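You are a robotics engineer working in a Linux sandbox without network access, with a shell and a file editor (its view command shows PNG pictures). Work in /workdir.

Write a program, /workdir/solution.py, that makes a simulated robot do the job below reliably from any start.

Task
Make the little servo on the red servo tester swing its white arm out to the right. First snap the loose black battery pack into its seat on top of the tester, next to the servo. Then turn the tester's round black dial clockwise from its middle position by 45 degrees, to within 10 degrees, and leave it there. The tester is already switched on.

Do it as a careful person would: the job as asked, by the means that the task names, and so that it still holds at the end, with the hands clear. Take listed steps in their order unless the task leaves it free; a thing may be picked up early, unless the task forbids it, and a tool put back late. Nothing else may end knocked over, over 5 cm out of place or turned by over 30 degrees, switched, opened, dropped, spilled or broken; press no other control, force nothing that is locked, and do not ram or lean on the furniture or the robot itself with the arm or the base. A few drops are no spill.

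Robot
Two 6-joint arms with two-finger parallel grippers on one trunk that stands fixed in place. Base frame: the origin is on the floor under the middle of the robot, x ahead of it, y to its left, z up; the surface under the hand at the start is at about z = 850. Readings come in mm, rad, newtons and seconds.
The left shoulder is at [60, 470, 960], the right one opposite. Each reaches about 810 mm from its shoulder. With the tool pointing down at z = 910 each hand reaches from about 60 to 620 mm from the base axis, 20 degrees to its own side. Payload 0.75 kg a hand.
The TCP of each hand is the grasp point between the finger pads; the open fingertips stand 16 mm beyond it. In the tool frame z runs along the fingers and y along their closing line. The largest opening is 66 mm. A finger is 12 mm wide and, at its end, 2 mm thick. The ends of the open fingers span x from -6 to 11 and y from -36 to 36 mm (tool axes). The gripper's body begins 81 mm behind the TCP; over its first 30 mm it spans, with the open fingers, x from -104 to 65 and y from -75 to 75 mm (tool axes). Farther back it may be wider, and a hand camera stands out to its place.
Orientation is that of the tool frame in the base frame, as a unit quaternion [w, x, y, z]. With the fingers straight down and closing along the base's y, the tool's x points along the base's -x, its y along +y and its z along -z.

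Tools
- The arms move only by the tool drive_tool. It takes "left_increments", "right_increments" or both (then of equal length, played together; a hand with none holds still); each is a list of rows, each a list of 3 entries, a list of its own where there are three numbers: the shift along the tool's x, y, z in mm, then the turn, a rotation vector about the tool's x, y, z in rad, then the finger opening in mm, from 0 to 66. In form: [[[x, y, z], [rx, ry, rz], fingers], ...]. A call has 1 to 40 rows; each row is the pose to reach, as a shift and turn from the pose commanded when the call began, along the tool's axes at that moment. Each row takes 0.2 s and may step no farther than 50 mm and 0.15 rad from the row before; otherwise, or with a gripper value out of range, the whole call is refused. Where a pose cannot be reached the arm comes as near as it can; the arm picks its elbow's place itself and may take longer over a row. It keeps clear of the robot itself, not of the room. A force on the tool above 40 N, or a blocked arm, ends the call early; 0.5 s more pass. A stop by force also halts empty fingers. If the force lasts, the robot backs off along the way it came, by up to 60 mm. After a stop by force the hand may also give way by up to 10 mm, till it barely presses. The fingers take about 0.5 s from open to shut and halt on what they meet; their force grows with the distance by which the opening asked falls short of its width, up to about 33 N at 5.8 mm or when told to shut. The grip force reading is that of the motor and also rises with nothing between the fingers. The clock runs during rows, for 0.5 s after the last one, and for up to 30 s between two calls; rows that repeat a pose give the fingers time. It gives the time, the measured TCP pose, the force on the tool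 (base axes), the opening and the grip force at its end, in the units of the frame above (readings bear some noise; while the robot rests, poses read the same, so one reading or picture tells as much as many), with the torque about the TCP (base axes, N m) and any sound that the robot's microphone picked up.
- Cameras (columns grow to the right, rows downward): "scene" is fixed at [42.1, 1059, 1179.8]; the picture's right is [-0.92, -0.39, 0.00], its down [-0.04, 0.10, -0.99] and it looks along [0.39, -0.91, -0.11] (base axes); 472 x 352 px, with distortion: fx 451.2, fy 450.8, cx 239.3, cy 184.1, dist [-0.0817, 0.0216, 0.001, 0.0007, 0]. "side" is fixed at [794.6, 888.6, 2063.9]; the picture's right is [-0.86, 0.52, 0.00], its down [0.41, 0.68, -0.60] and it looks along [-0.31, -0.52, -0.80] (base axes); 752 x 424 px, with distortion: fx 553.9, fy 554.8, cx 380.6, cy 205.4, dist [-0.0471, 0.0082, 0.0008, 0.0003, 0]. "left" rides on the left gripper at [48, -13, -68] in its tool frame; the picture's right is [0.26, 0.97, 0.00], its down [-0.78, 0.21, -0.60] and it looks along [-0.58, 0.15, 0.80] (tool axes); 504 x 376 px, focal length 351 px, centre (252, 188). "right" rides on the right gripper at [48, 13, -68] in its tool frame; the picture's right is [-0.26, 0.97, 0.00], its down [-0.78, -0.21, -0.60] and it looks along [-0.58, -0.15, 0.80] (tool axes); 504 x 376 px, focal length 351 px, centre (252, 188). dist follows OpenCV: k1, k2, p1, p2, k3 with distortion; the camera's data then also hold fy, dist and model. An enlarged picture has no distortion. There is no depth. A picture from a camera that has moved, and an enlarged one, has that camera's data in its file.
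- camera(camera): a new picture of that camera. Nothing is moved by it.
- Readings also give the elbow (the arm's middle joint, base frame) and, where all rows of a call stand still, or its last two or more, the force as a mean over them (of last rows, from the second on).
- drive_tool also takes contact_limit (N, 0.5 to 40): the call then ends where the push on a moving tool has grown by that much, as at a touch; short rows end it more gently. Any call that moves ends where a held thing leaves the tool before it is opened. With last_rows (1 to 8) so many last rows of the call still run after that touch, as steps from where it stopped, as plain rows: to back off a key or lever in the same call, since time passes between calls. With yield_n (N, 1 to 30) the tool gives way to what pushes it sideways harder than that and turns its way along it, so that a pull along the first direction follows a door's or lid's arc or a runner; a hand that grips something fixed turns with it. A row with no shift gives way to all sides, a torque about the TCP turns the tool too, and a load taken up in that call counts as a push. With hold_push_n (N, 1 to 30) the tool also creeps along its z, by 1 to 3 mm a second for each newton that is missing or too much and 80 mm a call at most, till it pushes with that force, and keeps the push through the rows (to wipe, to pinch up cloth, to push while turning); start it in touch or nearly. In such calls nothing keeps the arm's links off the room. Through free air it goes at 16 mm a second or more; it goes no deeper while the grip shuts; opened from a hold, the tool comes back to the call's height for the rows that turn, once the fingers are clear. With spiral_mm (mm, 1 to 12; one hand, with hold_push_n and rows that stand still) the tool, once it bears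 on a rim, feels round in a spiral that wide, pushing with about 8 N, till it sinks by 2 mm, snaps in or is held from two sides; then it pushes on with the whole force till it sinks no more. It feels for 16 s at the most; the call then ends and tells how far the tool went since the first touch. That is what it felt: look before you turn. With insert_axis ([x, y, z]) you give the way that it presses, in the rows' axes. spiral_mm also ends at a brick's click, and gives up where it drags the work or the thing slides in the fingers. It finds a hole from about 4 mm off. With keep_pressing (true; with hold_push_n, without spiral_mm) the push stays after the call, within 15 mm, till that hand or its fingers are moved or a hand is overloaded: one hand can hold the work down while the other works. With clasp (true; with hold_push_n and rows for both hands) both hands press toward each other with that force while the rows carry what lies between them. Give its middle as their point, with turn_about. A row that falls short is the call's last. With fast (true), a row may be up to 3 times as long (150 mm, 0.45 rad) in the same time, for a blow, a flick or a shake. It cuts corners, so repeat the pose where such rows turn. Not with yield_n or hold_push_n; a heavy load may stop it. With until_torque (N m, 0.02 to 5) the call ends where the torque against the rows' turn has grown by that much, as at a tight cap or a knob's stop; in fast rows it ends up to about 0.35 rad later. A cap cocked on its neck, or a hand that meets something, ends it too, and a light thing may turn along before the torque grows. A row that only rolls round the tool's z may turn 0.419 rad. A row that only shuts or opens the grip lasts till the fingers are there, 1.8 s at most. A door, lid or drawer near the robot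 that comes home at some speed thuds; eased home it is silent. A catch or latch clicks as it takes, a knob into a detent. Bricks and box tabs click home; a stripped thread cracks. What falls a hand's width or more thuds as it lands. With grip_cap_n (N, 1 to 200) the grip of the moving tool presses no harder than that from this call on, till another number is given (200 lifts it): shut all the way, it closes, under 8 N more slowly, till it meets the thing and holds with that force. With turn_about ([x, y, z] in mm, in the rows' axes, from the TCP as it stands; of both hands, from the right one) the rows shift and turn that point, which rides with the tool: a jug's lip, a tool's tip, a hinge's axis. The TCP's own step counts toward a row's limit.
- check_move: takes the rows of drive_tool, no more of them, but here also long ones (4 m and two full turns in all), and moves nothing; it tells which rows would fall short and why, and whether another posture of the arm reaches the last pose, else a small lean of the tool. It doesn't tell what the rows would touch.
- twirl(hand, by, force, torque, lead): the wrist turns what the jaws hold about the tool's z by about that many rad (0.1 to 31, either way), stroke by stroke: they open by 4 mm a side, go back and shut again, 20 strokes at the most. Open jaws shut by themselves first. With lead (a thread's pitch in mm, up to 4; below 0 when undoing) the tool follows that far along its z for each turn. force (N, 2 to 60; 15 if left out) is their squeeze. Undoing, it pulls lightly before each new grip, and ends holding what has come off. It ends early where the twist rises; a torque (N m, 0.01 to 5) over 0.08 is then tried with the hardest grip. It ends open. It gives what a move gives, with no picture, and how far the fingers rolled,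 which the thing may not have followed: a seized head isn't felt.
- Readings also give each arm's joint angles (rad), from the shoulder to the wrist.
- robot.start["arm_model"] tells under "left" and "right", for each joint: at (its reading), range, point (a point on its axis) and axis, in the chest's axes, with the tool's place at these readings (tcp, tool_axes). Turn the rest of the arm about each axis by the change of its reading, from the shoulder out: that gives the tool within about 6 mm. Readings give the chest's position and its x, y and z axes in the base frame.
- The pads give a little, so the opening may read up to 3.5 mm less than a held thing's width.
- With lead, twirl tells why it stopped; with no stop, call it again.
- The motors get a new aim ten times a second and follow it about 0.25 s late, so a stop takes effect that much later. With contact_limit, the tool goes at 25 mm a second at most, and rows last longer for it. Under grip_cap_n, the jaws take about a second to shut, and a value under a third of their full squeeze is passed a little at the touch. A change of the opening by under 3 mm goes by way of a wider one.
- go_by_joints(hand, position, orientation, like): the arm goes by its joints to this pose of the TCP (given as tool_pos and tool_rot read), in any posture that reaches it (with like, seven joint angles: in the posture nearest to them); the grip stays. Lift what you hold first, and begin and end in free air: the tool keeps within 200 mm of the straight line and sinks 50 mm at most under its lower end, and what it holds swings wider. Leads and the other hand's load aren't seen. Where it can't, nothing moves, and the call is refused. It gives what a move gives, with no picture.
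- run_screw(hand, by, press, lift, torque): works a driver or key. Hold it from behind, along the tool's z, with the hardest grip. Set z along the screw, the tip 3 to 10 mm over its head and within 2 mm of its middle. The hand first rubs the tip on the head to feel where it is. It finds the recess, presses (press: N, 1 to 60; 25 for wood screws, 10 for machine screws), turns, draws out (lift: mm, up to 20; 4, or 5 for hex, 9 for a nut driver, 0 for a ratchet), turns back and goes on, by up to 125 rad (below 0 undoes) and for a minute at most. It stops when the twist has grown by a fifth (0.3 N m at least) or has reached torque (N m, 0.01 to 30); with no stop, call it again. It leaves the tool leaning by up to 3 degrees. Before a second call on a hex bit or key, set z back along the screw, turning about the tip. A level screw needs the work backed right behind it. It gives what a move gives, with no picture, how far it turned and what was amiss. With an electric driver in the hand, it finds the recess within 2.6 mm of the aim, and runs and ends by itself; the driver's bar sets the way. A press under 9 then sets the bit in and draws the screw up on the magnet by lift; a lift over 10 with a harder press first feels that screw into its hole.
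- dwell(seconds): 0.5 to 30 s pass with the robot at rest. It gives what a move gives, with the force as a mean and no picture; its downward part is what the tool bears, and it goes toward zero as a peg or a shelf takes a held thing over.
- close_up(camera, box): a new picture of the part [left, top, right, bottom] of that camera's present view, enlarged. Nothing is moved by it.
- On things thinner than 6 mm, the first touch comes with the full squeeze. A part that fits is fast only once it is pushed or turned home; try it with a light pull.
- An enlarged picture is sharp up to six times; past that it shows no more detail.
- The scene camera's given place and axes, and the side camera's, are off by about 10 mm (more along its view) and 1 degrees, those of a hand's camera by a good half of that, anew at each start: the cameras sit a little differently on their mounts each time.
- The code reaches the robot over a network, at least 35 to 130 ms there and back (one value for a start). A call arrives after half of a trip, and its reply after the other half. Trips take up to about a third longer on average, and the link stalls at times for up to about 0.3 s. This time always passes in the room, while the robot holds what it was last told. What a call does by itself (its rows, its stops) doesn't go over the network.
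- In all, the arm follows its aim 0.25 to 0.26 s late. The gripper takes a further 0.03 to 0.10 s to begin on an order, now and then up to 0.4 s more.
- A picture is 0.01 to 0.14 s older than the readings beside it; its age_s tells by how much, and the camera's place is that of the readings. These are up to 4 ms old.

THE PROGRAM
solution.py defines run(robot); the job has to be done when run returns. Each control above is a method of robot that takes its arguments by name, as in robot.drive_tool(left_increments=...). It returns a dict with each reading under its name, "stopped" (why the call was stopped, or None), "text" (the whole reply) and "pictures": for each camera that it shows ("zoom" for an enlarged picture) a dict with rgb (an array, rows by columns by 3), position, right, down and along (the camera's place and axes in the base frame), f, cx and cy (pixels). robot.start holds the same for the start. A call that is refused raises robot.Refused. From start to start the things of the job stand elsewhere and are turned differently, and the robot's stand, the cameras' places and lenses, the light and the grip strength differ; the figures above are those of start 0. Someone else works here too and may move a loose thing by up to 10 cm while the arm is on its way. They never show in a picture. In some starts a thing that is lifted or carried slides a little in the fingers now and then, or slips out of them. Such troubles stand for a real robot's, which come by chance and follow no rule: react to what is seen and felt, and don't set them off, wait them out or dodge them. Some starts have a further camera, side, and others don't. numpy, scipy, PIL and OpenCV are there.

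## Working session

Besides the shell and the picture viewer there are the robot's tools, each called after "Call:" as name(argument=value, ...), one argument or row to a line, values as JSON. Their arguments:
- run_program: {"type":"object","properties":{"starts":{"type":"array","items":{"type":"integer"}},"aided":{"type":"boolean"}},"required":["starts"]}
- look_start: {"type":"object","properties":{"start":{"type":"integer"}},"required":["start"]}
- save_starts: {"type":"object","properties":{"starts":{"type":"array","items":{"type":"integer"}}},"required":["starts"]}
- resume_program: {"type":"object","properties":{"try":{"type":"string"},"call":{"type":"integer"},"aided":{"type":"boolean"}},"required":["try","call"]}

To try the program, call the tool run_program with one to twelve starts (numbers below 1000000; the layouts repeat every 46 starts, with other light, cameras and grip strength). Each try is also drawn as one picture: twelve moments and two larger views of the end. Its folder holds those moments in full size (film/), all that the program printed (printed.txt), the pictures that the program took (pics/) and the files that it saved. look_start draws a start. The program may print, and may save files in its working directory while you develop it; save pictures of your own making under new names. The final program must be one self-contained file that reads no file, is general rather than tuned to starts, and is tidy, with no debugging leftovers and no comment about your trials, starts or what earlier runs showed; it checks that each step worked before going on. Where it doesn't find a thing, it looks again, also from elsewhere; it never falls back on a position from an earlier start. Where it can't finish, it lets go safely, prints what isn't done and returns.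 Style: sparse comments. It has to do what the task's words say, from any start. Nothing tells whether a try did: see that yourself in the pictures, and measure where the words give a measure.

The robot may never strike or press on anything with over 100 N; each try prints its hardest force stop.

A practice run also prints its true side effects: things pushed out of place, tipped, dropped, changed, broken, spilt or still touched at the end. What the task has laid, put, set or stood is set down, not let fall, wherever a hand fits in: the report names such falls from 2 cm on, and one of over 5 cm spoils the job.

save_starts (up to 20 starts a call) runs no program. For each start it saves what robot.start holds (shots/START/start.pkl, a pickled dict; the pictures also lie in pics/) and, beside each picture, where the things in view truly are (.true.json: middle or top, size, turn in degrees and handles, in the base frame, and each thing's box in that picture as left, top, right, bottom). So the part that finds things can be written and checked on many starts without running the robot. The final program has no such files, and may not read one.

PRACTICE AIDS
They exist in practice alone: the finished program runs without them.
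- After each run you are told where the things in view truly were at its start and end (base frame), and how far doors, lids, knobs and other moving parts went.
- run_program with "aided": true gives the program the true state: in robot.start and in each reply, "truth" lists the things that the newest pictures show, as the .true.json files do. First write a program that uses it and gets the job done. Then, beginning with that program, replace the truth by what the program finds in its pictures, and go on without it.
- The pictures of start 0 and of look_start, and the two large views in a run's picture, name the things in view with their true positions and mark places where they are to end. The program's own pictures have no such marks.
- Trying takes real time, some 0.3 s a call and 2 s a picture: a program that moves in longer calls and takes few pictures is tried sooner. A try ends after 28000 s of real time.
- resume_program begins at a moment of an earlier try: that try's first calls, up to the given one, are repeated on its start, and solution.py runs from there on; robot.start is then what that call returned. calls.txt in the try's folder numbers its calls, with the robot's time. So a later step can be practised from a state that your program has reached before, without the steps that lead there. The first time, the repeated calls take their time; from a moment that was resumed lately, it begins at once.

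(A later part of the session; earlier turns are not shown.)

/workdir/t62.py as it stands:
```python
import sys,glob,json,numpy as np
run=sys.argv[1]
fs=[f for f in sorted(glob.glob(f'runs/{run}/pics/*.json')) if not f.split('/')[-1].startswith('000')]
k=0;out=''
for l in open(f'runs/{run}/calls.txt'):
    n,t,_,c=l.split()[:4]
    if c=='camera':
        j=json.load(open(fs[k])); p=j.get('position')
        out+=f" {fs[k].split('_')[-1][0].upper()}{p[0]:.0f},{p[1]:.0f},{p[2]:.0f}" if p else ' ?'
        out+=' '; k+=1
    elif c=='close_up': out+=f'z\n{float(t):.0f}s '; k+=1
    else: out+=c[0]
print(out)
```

View /workdir/v/final10.png

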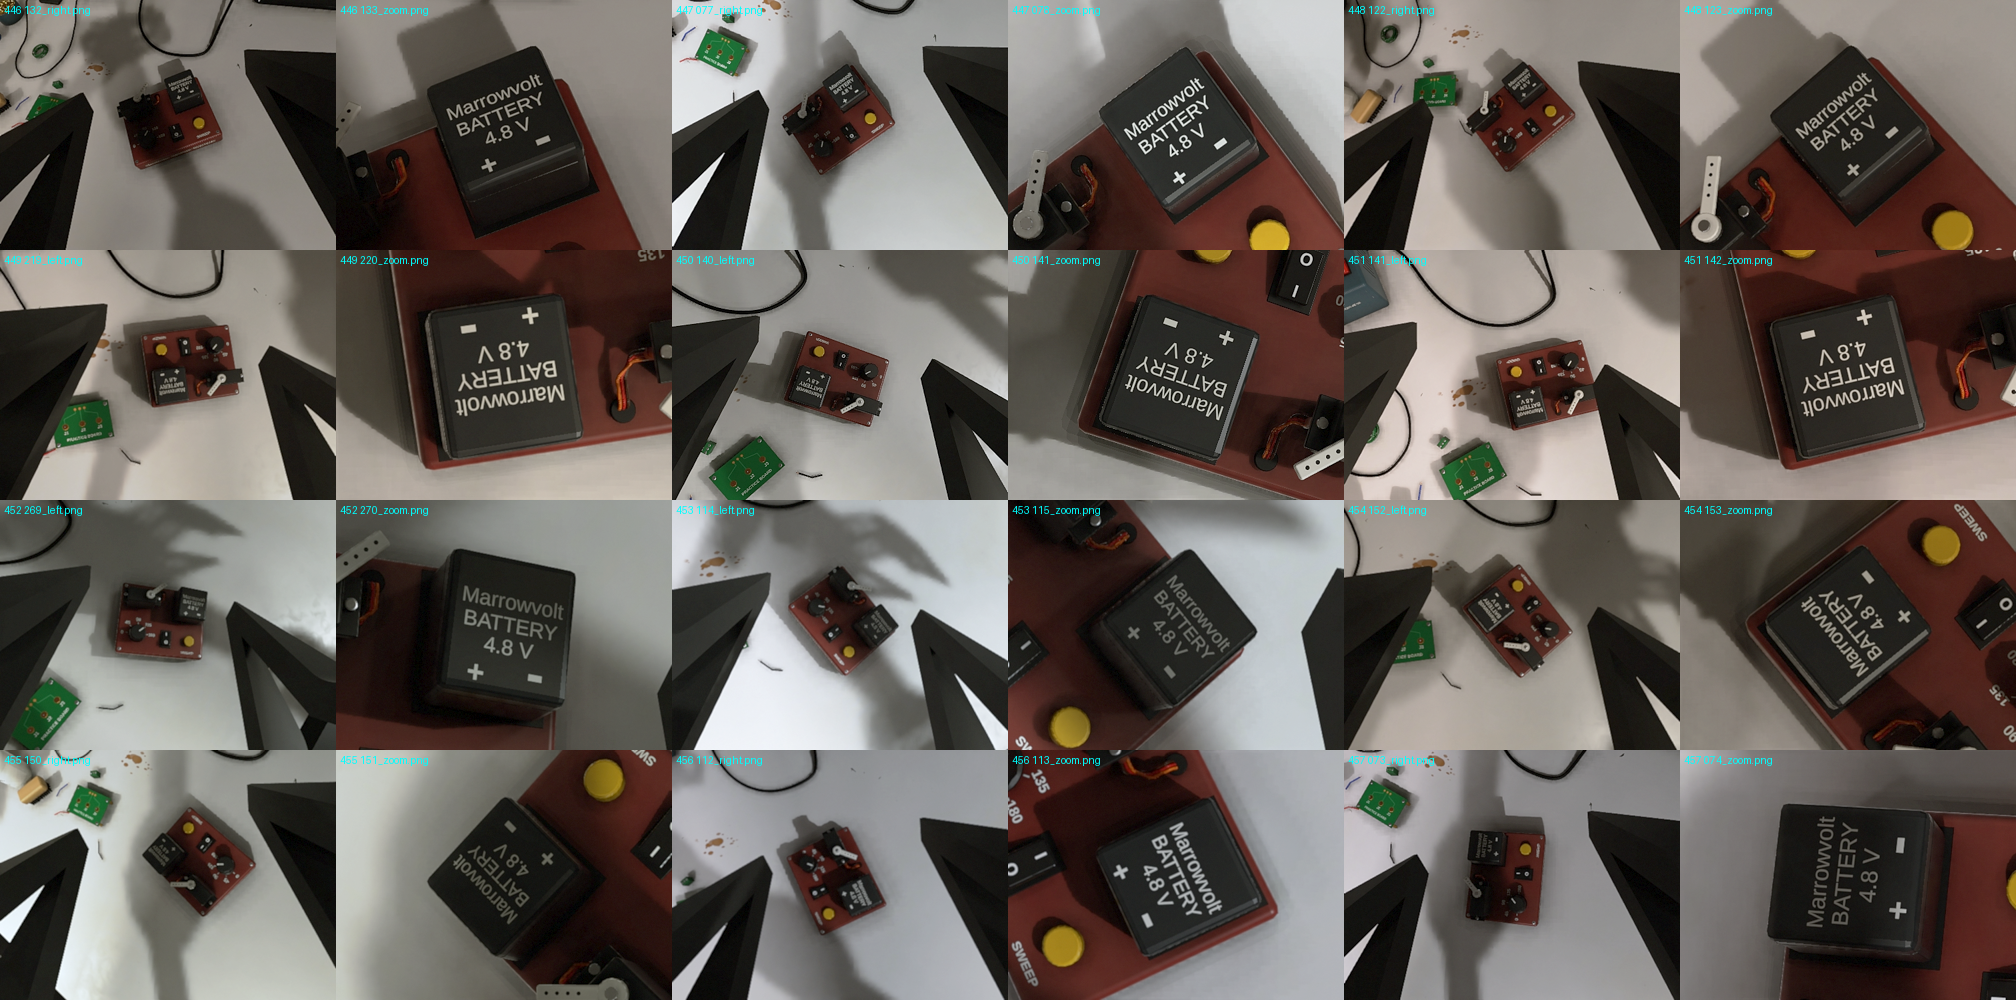

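```bash
cd /workdir && for s in 446 447 448 449 450 451 452 453 454 455 456 457; do echo "== $s"; python3 t62.py 043_start$s; done; cat t51.py
```

```text
== 446
ggdgdgd R516,-96,1223 d R465,-44,1110 z
31s dgd L616,167,1078 d L612,175,1028 dddddddddgd R558,-30,1194 d R492,-16,1104 z
89s dgd L618,153,1061 d L623,148,1020 d L632,142,1000 dd L461,15,1031 d L455,9,979 dddd L458,-2,970 d L630,138,1007 ddddddddgd R555,-30,1193 z
163s z
163s dgd L530,152,1066 d L527,151,1020 z
184s dddddddddgd R554,-29,1193 z
218s z
218s dgd L568,201,1076 d L564,199,1027 dddddddddgd R514,-21,1192 z
271s z
271s dg
== 447
ggdgdgd R515,-96,1224 d R429,-223,1103 z
32s dd R607,-134,1056 d R615,-126,1024 d R618,-121,1001 ddd R399,-221,1029 d R421,-221,976 dddd R434,-221,966 ddd R621,-119,1011 dddddddd R584,-174,1228 z
109s z
109s d R532,-110,1070 d R536,-107,1023 z
116s ddddddddd R583,-170,1223 z
135s z
135s dg
== 448
ggdgdgd R516,-98,1225 d R490,-241,1111 z
32s dgd L572,65,1072 d L574,49,1025 dddddddddgd R491,-89,1219 d R484,-233,1104 z
91s dd R597,-65,1057 d R604,-53,1015 d R613,-48,991 ddd R458,-208,1027 d R480,-208,984 dddd R492,-209,974 ddd R614,-45,1006 ddddgdgdgdgd R615,-47,1005 ddgddgddddd R560,-119,1216 z
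195s z
195s dd R498,-45,1060 d R517,-33,1015 z
210s ddddddddd R514,-96,1217 z
231s z
232s dg
== 449
ggdgdgd R515,-98,1225 d R459,-37,1101 z
29s d R447,-9,1033 d R444,-15,982 dddd R461,-13,973 dd R472,9,983 dddddddgd L602,235,1224 d L475,32,1103 z
88s d L614,237,1061 d L610,235,1022 d L617,231,999 ddd L461,2,1033 d L476,-3,983 dddd L475,-14,971 dd L621,233,1009 dddddddd L601,233,1228 z
152s z
153s d L610,234,1056 d L609,233,1012 ddddddddddddddd L542,205,1223 z
194s z
194s dd L622,188,1058 d L627,182,1029 z
211s ddddddddd L609,230,1222 z
231s z
232s d L630,185,1058 d L636,177,1032 z
238s ddddddddd L609,232,1221 z
257s z
257s d L571,232,1035 d L611,230,1223 z
272s z
273s d L570,231,1035 d L611,230,1222 z
287s z
287s dd L564,133,1072 d L571,132,1027 dddddddd L564,201,1224 z
326s z
326s d L570,123,1074 d L580,119,1026 dddddddd L552,215,1222 z
355s z
355s d L556,215,1223 z
365s z
366s d L524,146,1035 d L520,149,978 dddddddd L606,241,1228 z
390s z
391s dg
== 450
ggdgdgd R515,-97,1223 d R455,-42,1105 z
30s d R440,-9,1031 d R442,-13,984 dddd R456,-8,974 dd R471,8,979 dddddddgd L585,215,1223 d L475,32,1108 z
88s dd L640,218,1061 d L641,211,1019 d L648,205,997 dd L474,4,1029 d L478,-6,980 dddd L476,-14,965 dd L654,202,1004 dddddddd L624,244,1215 z
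151s z
152s d L603,142,1078 d L601,145,1026 dddddddd L610,229,1223 z
178s z
178s d L594,122,1064 d L591,124,1018 z
185s ddddddddd L610,229,1223 z
205s z
205s d L596,122,1063 d L593,125,1016 z
212s ddddddddd L612,229,1224 z
230s z
230s dg
== 451
ggdgdgd R517,-96,1223 d R462,-34,1101 z
30s dgd L547,230,1247 d L466,29,1028 d L476,23,979 dddd L481,6,972 dgddddd L593,262,1224 dgd L420,42,1100 z
95s d L641,284,1056 d L629,271,1007 d L636,270,985 ddd L476,31,1030 d L474,1,969 dddd L477,-16,965 dd L644,271,1000 dddddddd L607,265,1222 z
164s z
165s d L602,196,1075 d L594,194,1013 dddddddd L604,281,1223 z
194s z
194s d L513,174,1029 d L531,168,992 z
205s ddddddddd L580,266,1228 z
226s z
227s dd L595,220,1076 d L586,206,1025 dddddddd L632,267,1228 z
257s z
258s dg
== 452
ggdgdgd R514,-95,1225 d R433,-190,1103 z
32s d R547,-79,1062 d R536,-77,1020 d R544,-75,996 ddd R473,-155,1034 d R461,-152,983 ddddddddd R552,-116,1216 d R486,-165,1104 z
80s dd R542,-71,1063 d R539,-79,1020 d R542,-72,993 ddd R474,-148,1031 d R463,-152,983 dddd R463,-143,972 dd R545,-72,1007 dddd R546,-76,1018 dddd R545,-80,1023 dddd R548,-78,1024 dddd R547,-78,1022 dddd R549,-77,1022 dddd R551,-76,1023 dddd R550,-74,1026 dddd R550,-76,1018 dddd R551,-73,1016 dddd R553,-74,1020 dddd R550,-74,1022 dddd R552,-74,1020 dddd R552,-73,1022 dddd R554,-71,1021 dddd R553,-72,1021 dddd R554,-72,1021 dddd R553,-72,1020 dddd R553,-73,1022 dddd R554,-71,1027 dddddd R462,-141,1004 ddddddd R551,-118,1214 d R488,-155,1110 z
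350s dd R540,-70,1060 d R535,-78,1021 d R543,-74,994 ddd R476,-145,1034 d R464,-148,980 dddd R468,-136,975 dd R545,-71,1009 dddd R549,-72,1011 dddd R550,-74,1011 dddddddd R534,-92,1228 z
441s z
441s dgd L531,72,1058 d L534,55,1013 z
462s ddddddddd L546,80,1218 z
483s z
483s dg
== 453
ggdgdgd R516,-97,1224 d R434,-234,1104 z
32s d R526,-107,1062 d R517,-109,1019 d R525,-106,995 ddd R471,-214,1032 d R465,-208,987 dddd R468,-199,978 dd R529,-104,1025 dddd R539,-106,1030 dddd R538,-106,1032 dddd R535,-106,1033 dddddddd R515,-121,1222 z
120s z
120s dgd L515,3,1057 d L520,3,1010 z
142s ddddddddd L490,37,1216 z
161s z
161s d L523,13,1061 d L536,6,1018 z
167s ddddddddd L494,36,1216 z
184s z
185s dg
== 454
ggdgdgd R517,-97,1226 d R452,-138,1103 z
32s d R458,-105,1034 d R450,-112,981 dddd R466,-111,972 dd R431,-68,982 dddddddgd L532,133,1216 d L438,-50,1103 z
87s dd L606,134,1059 d L611,137,1022 d L619,131,1004 dd L420,-68,1031 d L430,-76,982 dddd L430,-83,969 dd L622,128,1013 dddddddd L589,172,1218 z
149s z
150s d L560,73,1075 d L566,73,1024 dddddddd L580,164,1211 z
172s z
172s dgd R569,-24,1061 d R579,-8,1007 z
192s ddddddddddgd L566,143,1223 z
227s z
227s dgd R567,-26,1060 d R580,-8,1006 z
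248s dddddddddgd L564,140,1223 z
280s z
281s dg
== 455
ggdgdgd R515,-98,1225 d R432,-247,1112 z
32s d R420,-174,1030 d R445,-184,983 dddd R445,-200,979 d R474,-195,984 ddddddd R573,-192,1216 d R490,-222,1102 z
77s dd R506,-46,1054 d R528,-39,1027 d R536,-48,1009 dd R407,-183,1024 d R436,-181,988 dddd R446,-190,977 d R538,-45,1013 dddddddd R566,-154,1227 z
136s z
136s dd R553,-138,1082 d R597,-193,1220 z
151s z
151s d R550,-134,1082 d R594,-190,1220 z
159s z
160s dd R539,-117,1079 d R554,-129,1036 dddddddd R542,-150,1222 z
189s z
189s d R596,-166,1059 d R598,-152,1001 z
201s ddddddddd R583,-166,1225 z
220s z
220s d R596,-163,1062 d R592,-156,1003 z
227s ddddddddd R580,-165,1226 z
245s z
245s dg
== 456
ggdgdgd R514,-96,1223 d R432,-221,1104 z
32s d R544,-142,1062 d R540,-143,1017 d R548,-143,996 dd R460,-204,1031 d R458,-203,986 dddd R463,-192,975 ddd R550,-141,1010 dddddddd R548,-163,1226 z
99s z
99s d R545,-141,1062 d R543,-140,1012 ddddddddd R548,-162,1224 z
122s z
122s d R569,-90,1060 d R581,-86,1030 z
129s ddddddddd R534,-152,1222 z
148s z
148s d R578,-89,1059 d R587,-80,1031 z
154s ddddddddd R532,-154,1223 z
172s z
173s dg
== 457
ggdgdgd R513,-99,1226 d R428,-238,1103 z
33s d R596,-100,1063 d R604,-94,1021 d R612,-90,997 dd R433,-185,1034 d R445,-189,981 dddd R437,-199,979 dd R618,-94,1026 dddddddd R564,-186,1220 z
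92s z
93s dd R582,-174,1066 d R583,-170,1019 z
106s ddddddddd R601,-190,1222 z
126s z
126s dg
import glob,sys
import numpy as np
from PIL import Image,ImageDraw
run,out=sys.argv[1],sys.argv[2]
lo,hi=(int(sys.argv[3]),int(sys.argv[4])) if len(sys.argv)>3 else (1,9999)
fs=[f for f in sorted(glob.glob(f'runs/{run}/pics/*.png')) if 'zoom' not in f and lo<=int(f.split('/')[-1][:3])<=hi]
W,H,C=250,187,8
sheet=Image.new('RGB',(W*C,H*((len(fs)+C-1)//C)))
for n,f in enumerate(fs):
    a=np.asarray(Image.open(f).convert('RGB').resize((W,H)))
    im=Image.fromarray((255*(a/255.)**.65).astype('uint8'))
    ImageDraw.Draw(im).text((4,4),f.split("/")[-1][:-4],fill=(0,0,255))
    sheet.paste(im,(W*(n%C),H*(n//C)))
sheet.save(out); print(len(fs),sheet.size)
```

```bash
cd /workdir && python3 t51.py 043_start452 v/a.png && python3 t51.py 043_start451 v/b.png && python3 t51.py 043_start449 v/c.png
```

```text
51 (2000, 1309)
25 (2000, 748)
39 (2000, 935)
```

View /workdir/v/a.png

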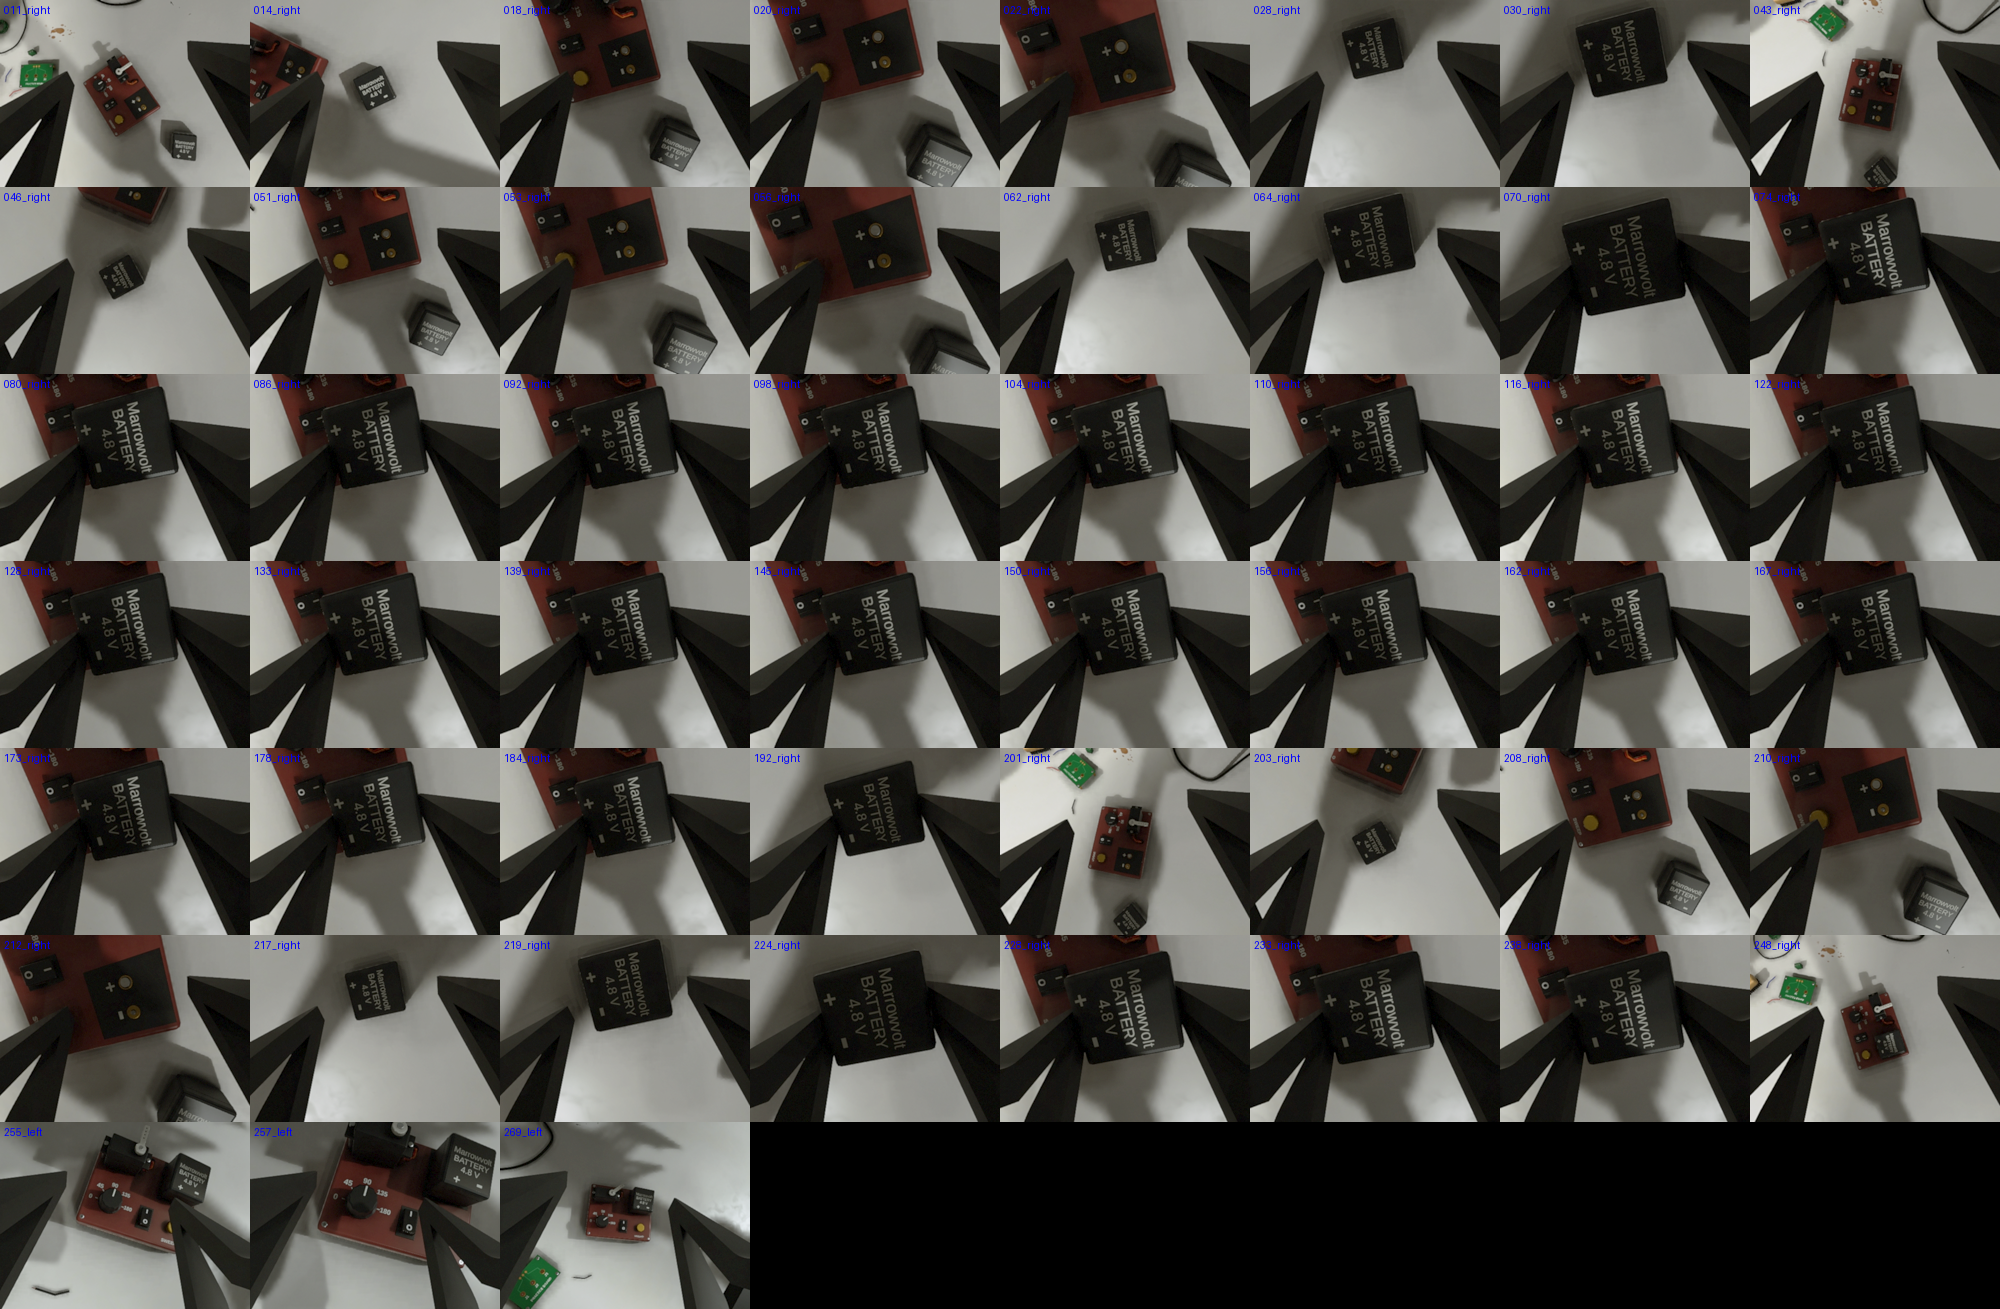

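View /workdir/v/b.png

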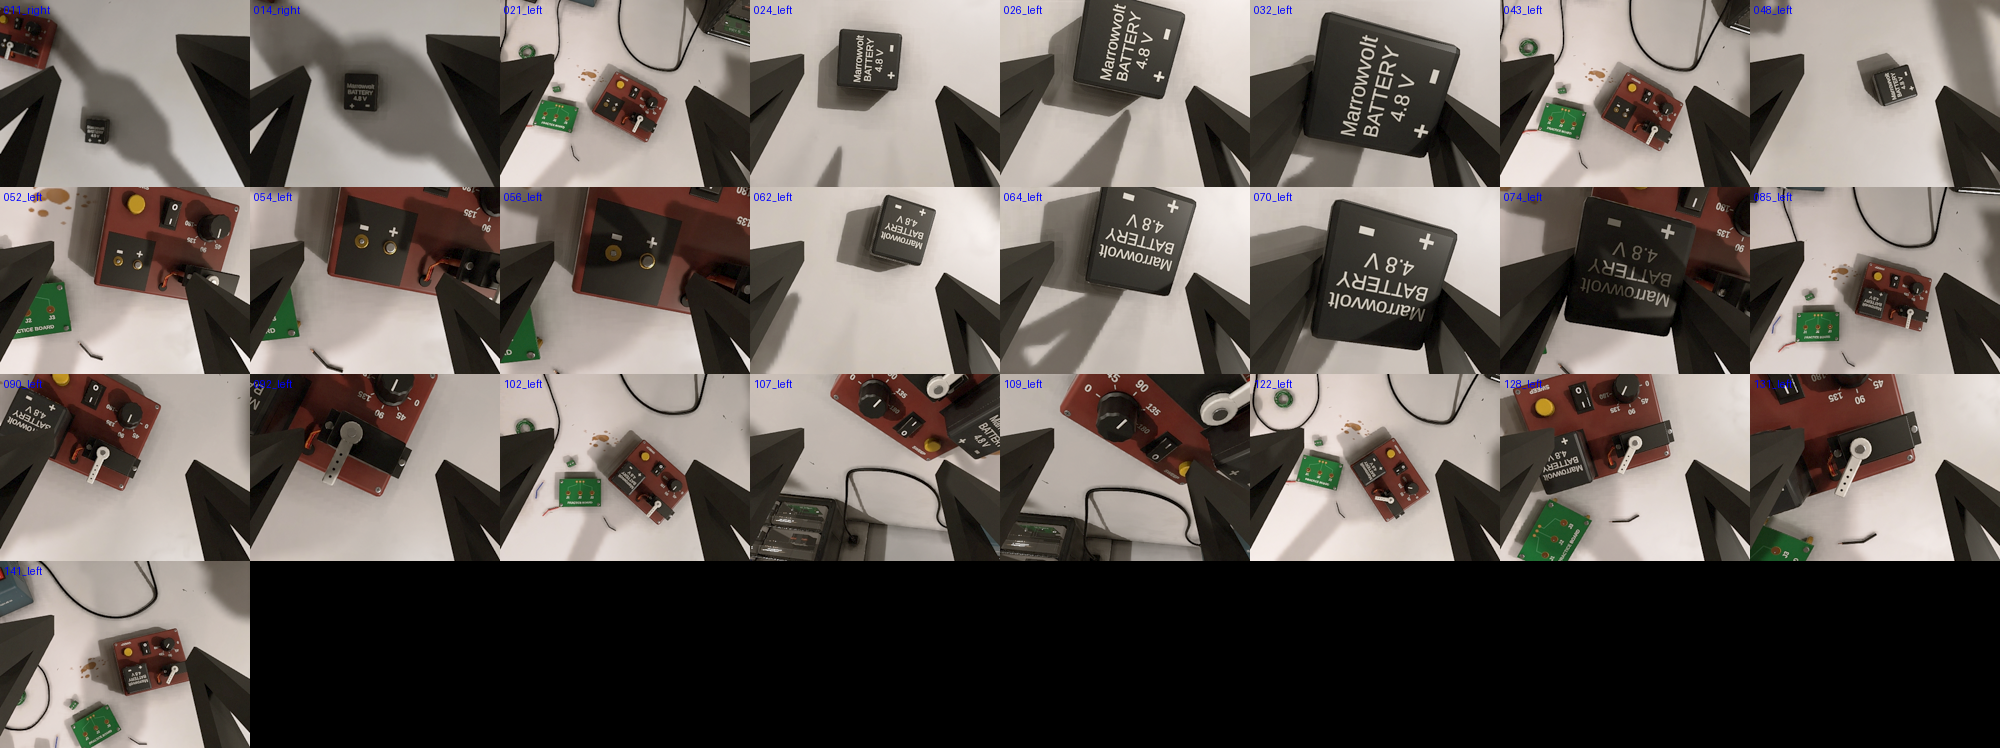

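View /workdir/v/c.png

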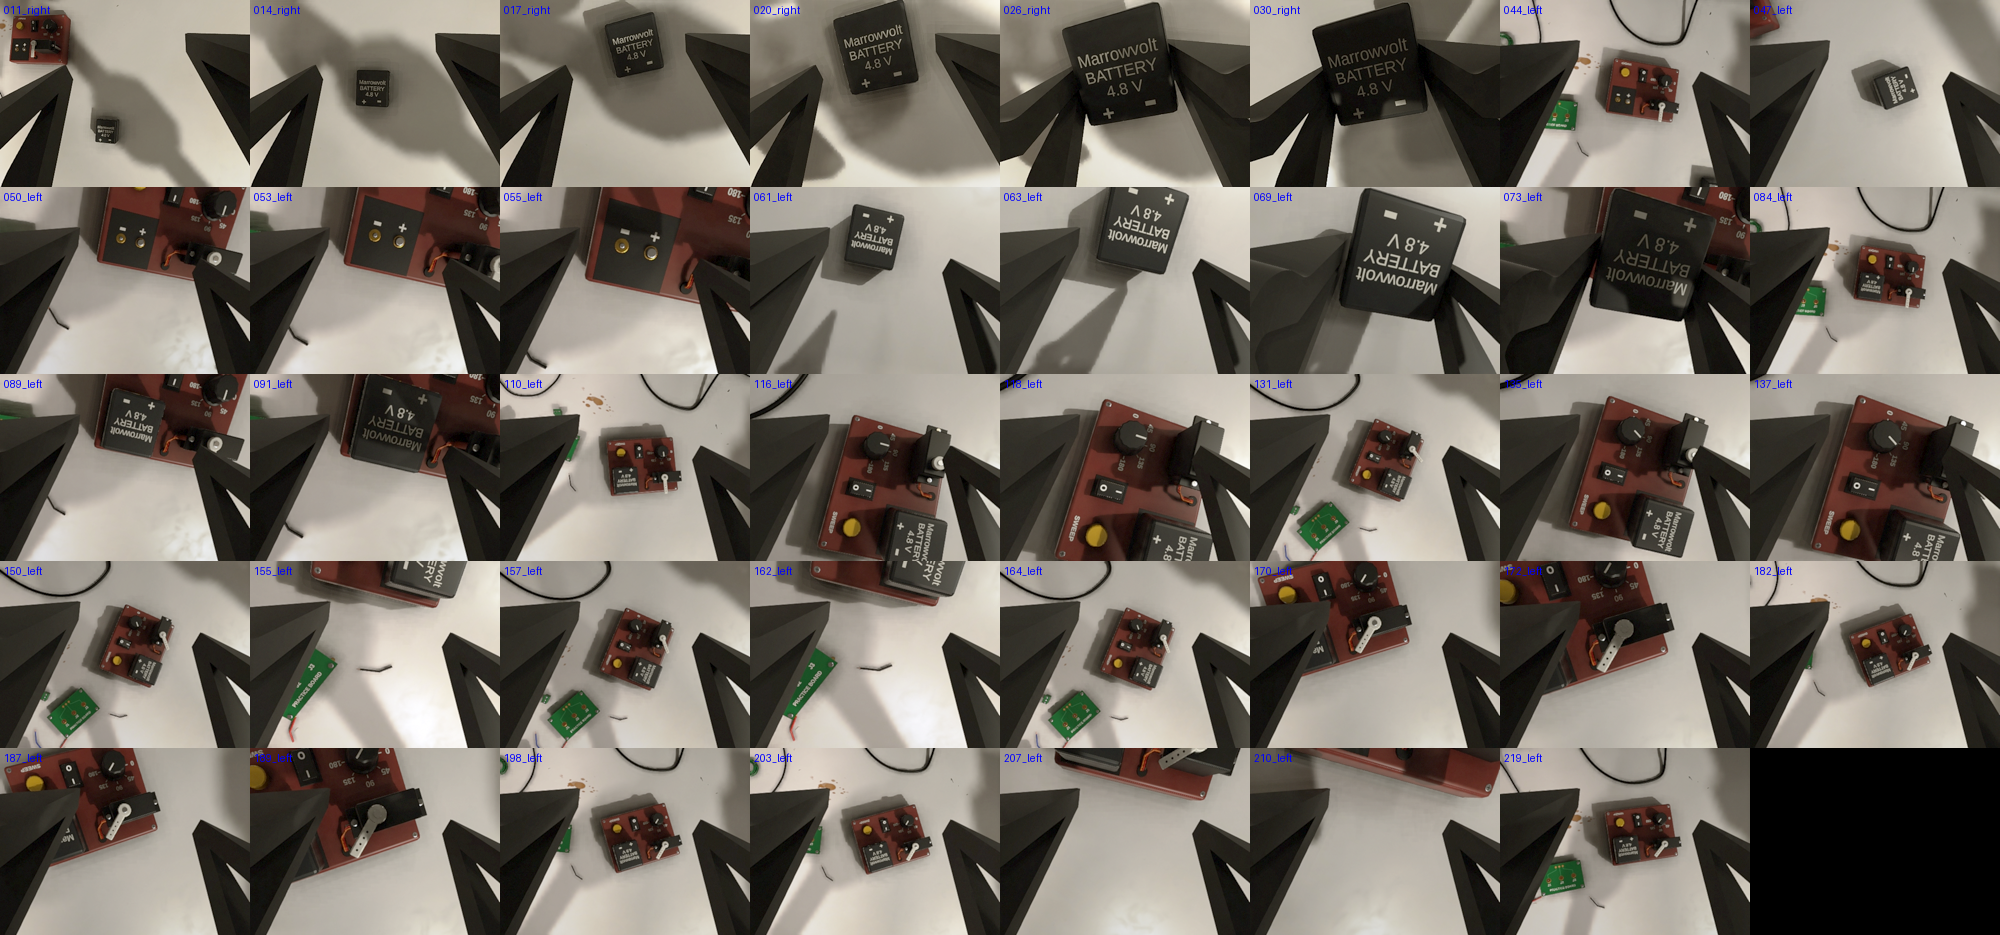

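```bash
cd /workdir && python3 t51.py 043_start453 v/a.png && python3 t51.py 043_start448 v/b.png && python3 t51.py 043_start457 v/c.png && python3 -c "
from PIL import Image
ims=[Image.open(f'v/{n}.png') for n in 'abc']
s=Image.new('RGB',(2000,sum(i.height for i in ims)));y=0
for i in ims: s.paste(i,(0,y)); y+=i.height
s.save('v/abc.png')"; md5sum solution.py old/final_043.py runs/043_start457/solution.py; grep -n "open(\|pickle\|truth\|print(" solution.py
```

```text
19 (2000, 561)
18 (2000, 561)
13 (2000, 374)
58062e23cf409b402aaba8831ff236da  solution.py
58062e23cf409b402aaba8831ff236da  old/final_043.py
58062e23cf409b402aaba8831ff236da  runs/043_start457/solution.py
1590:        print("Not done:", "; ".join(job.undone()), *[f"({trouble})" for trouble in setbacks[-1:]])
1592:        print("Done.")
```

View /workdir/v/abc.png

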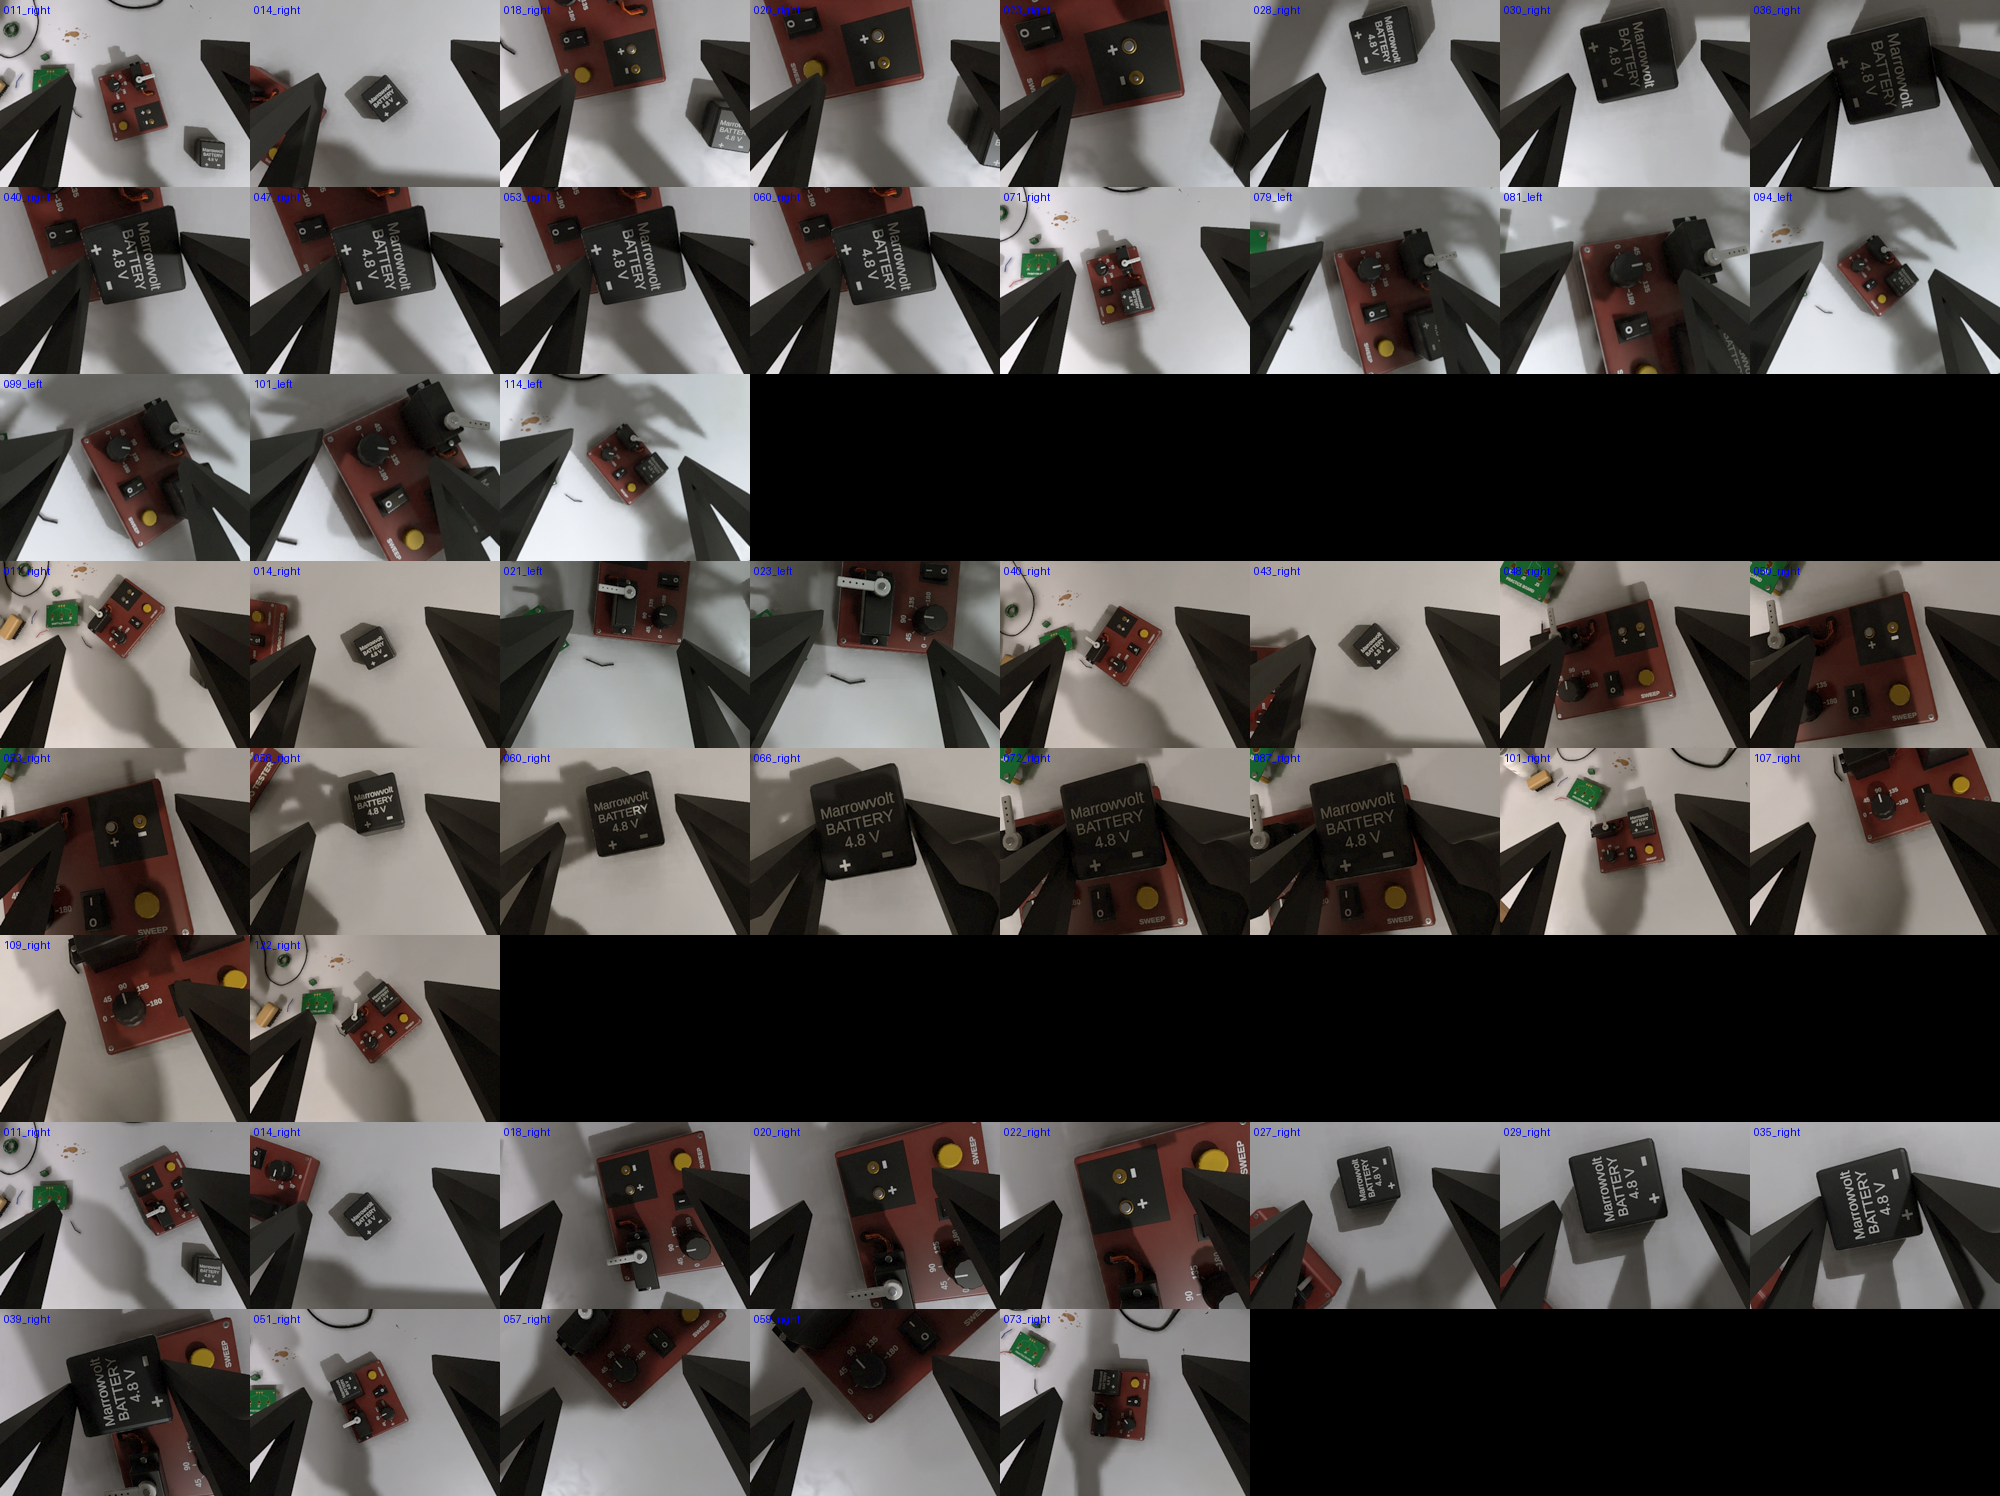

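View /workdir/runs/043_start450/film.png

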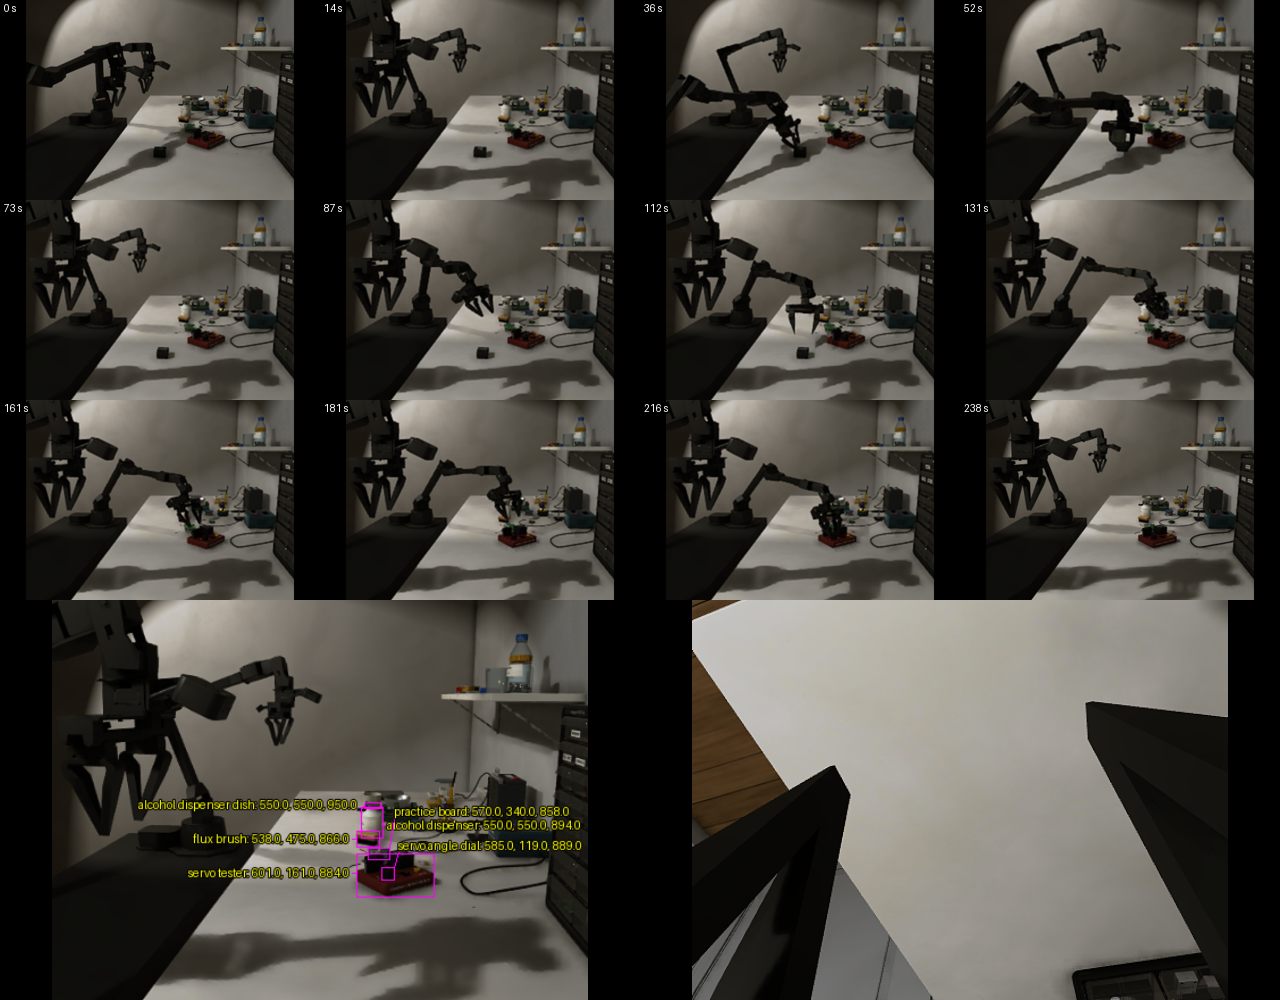

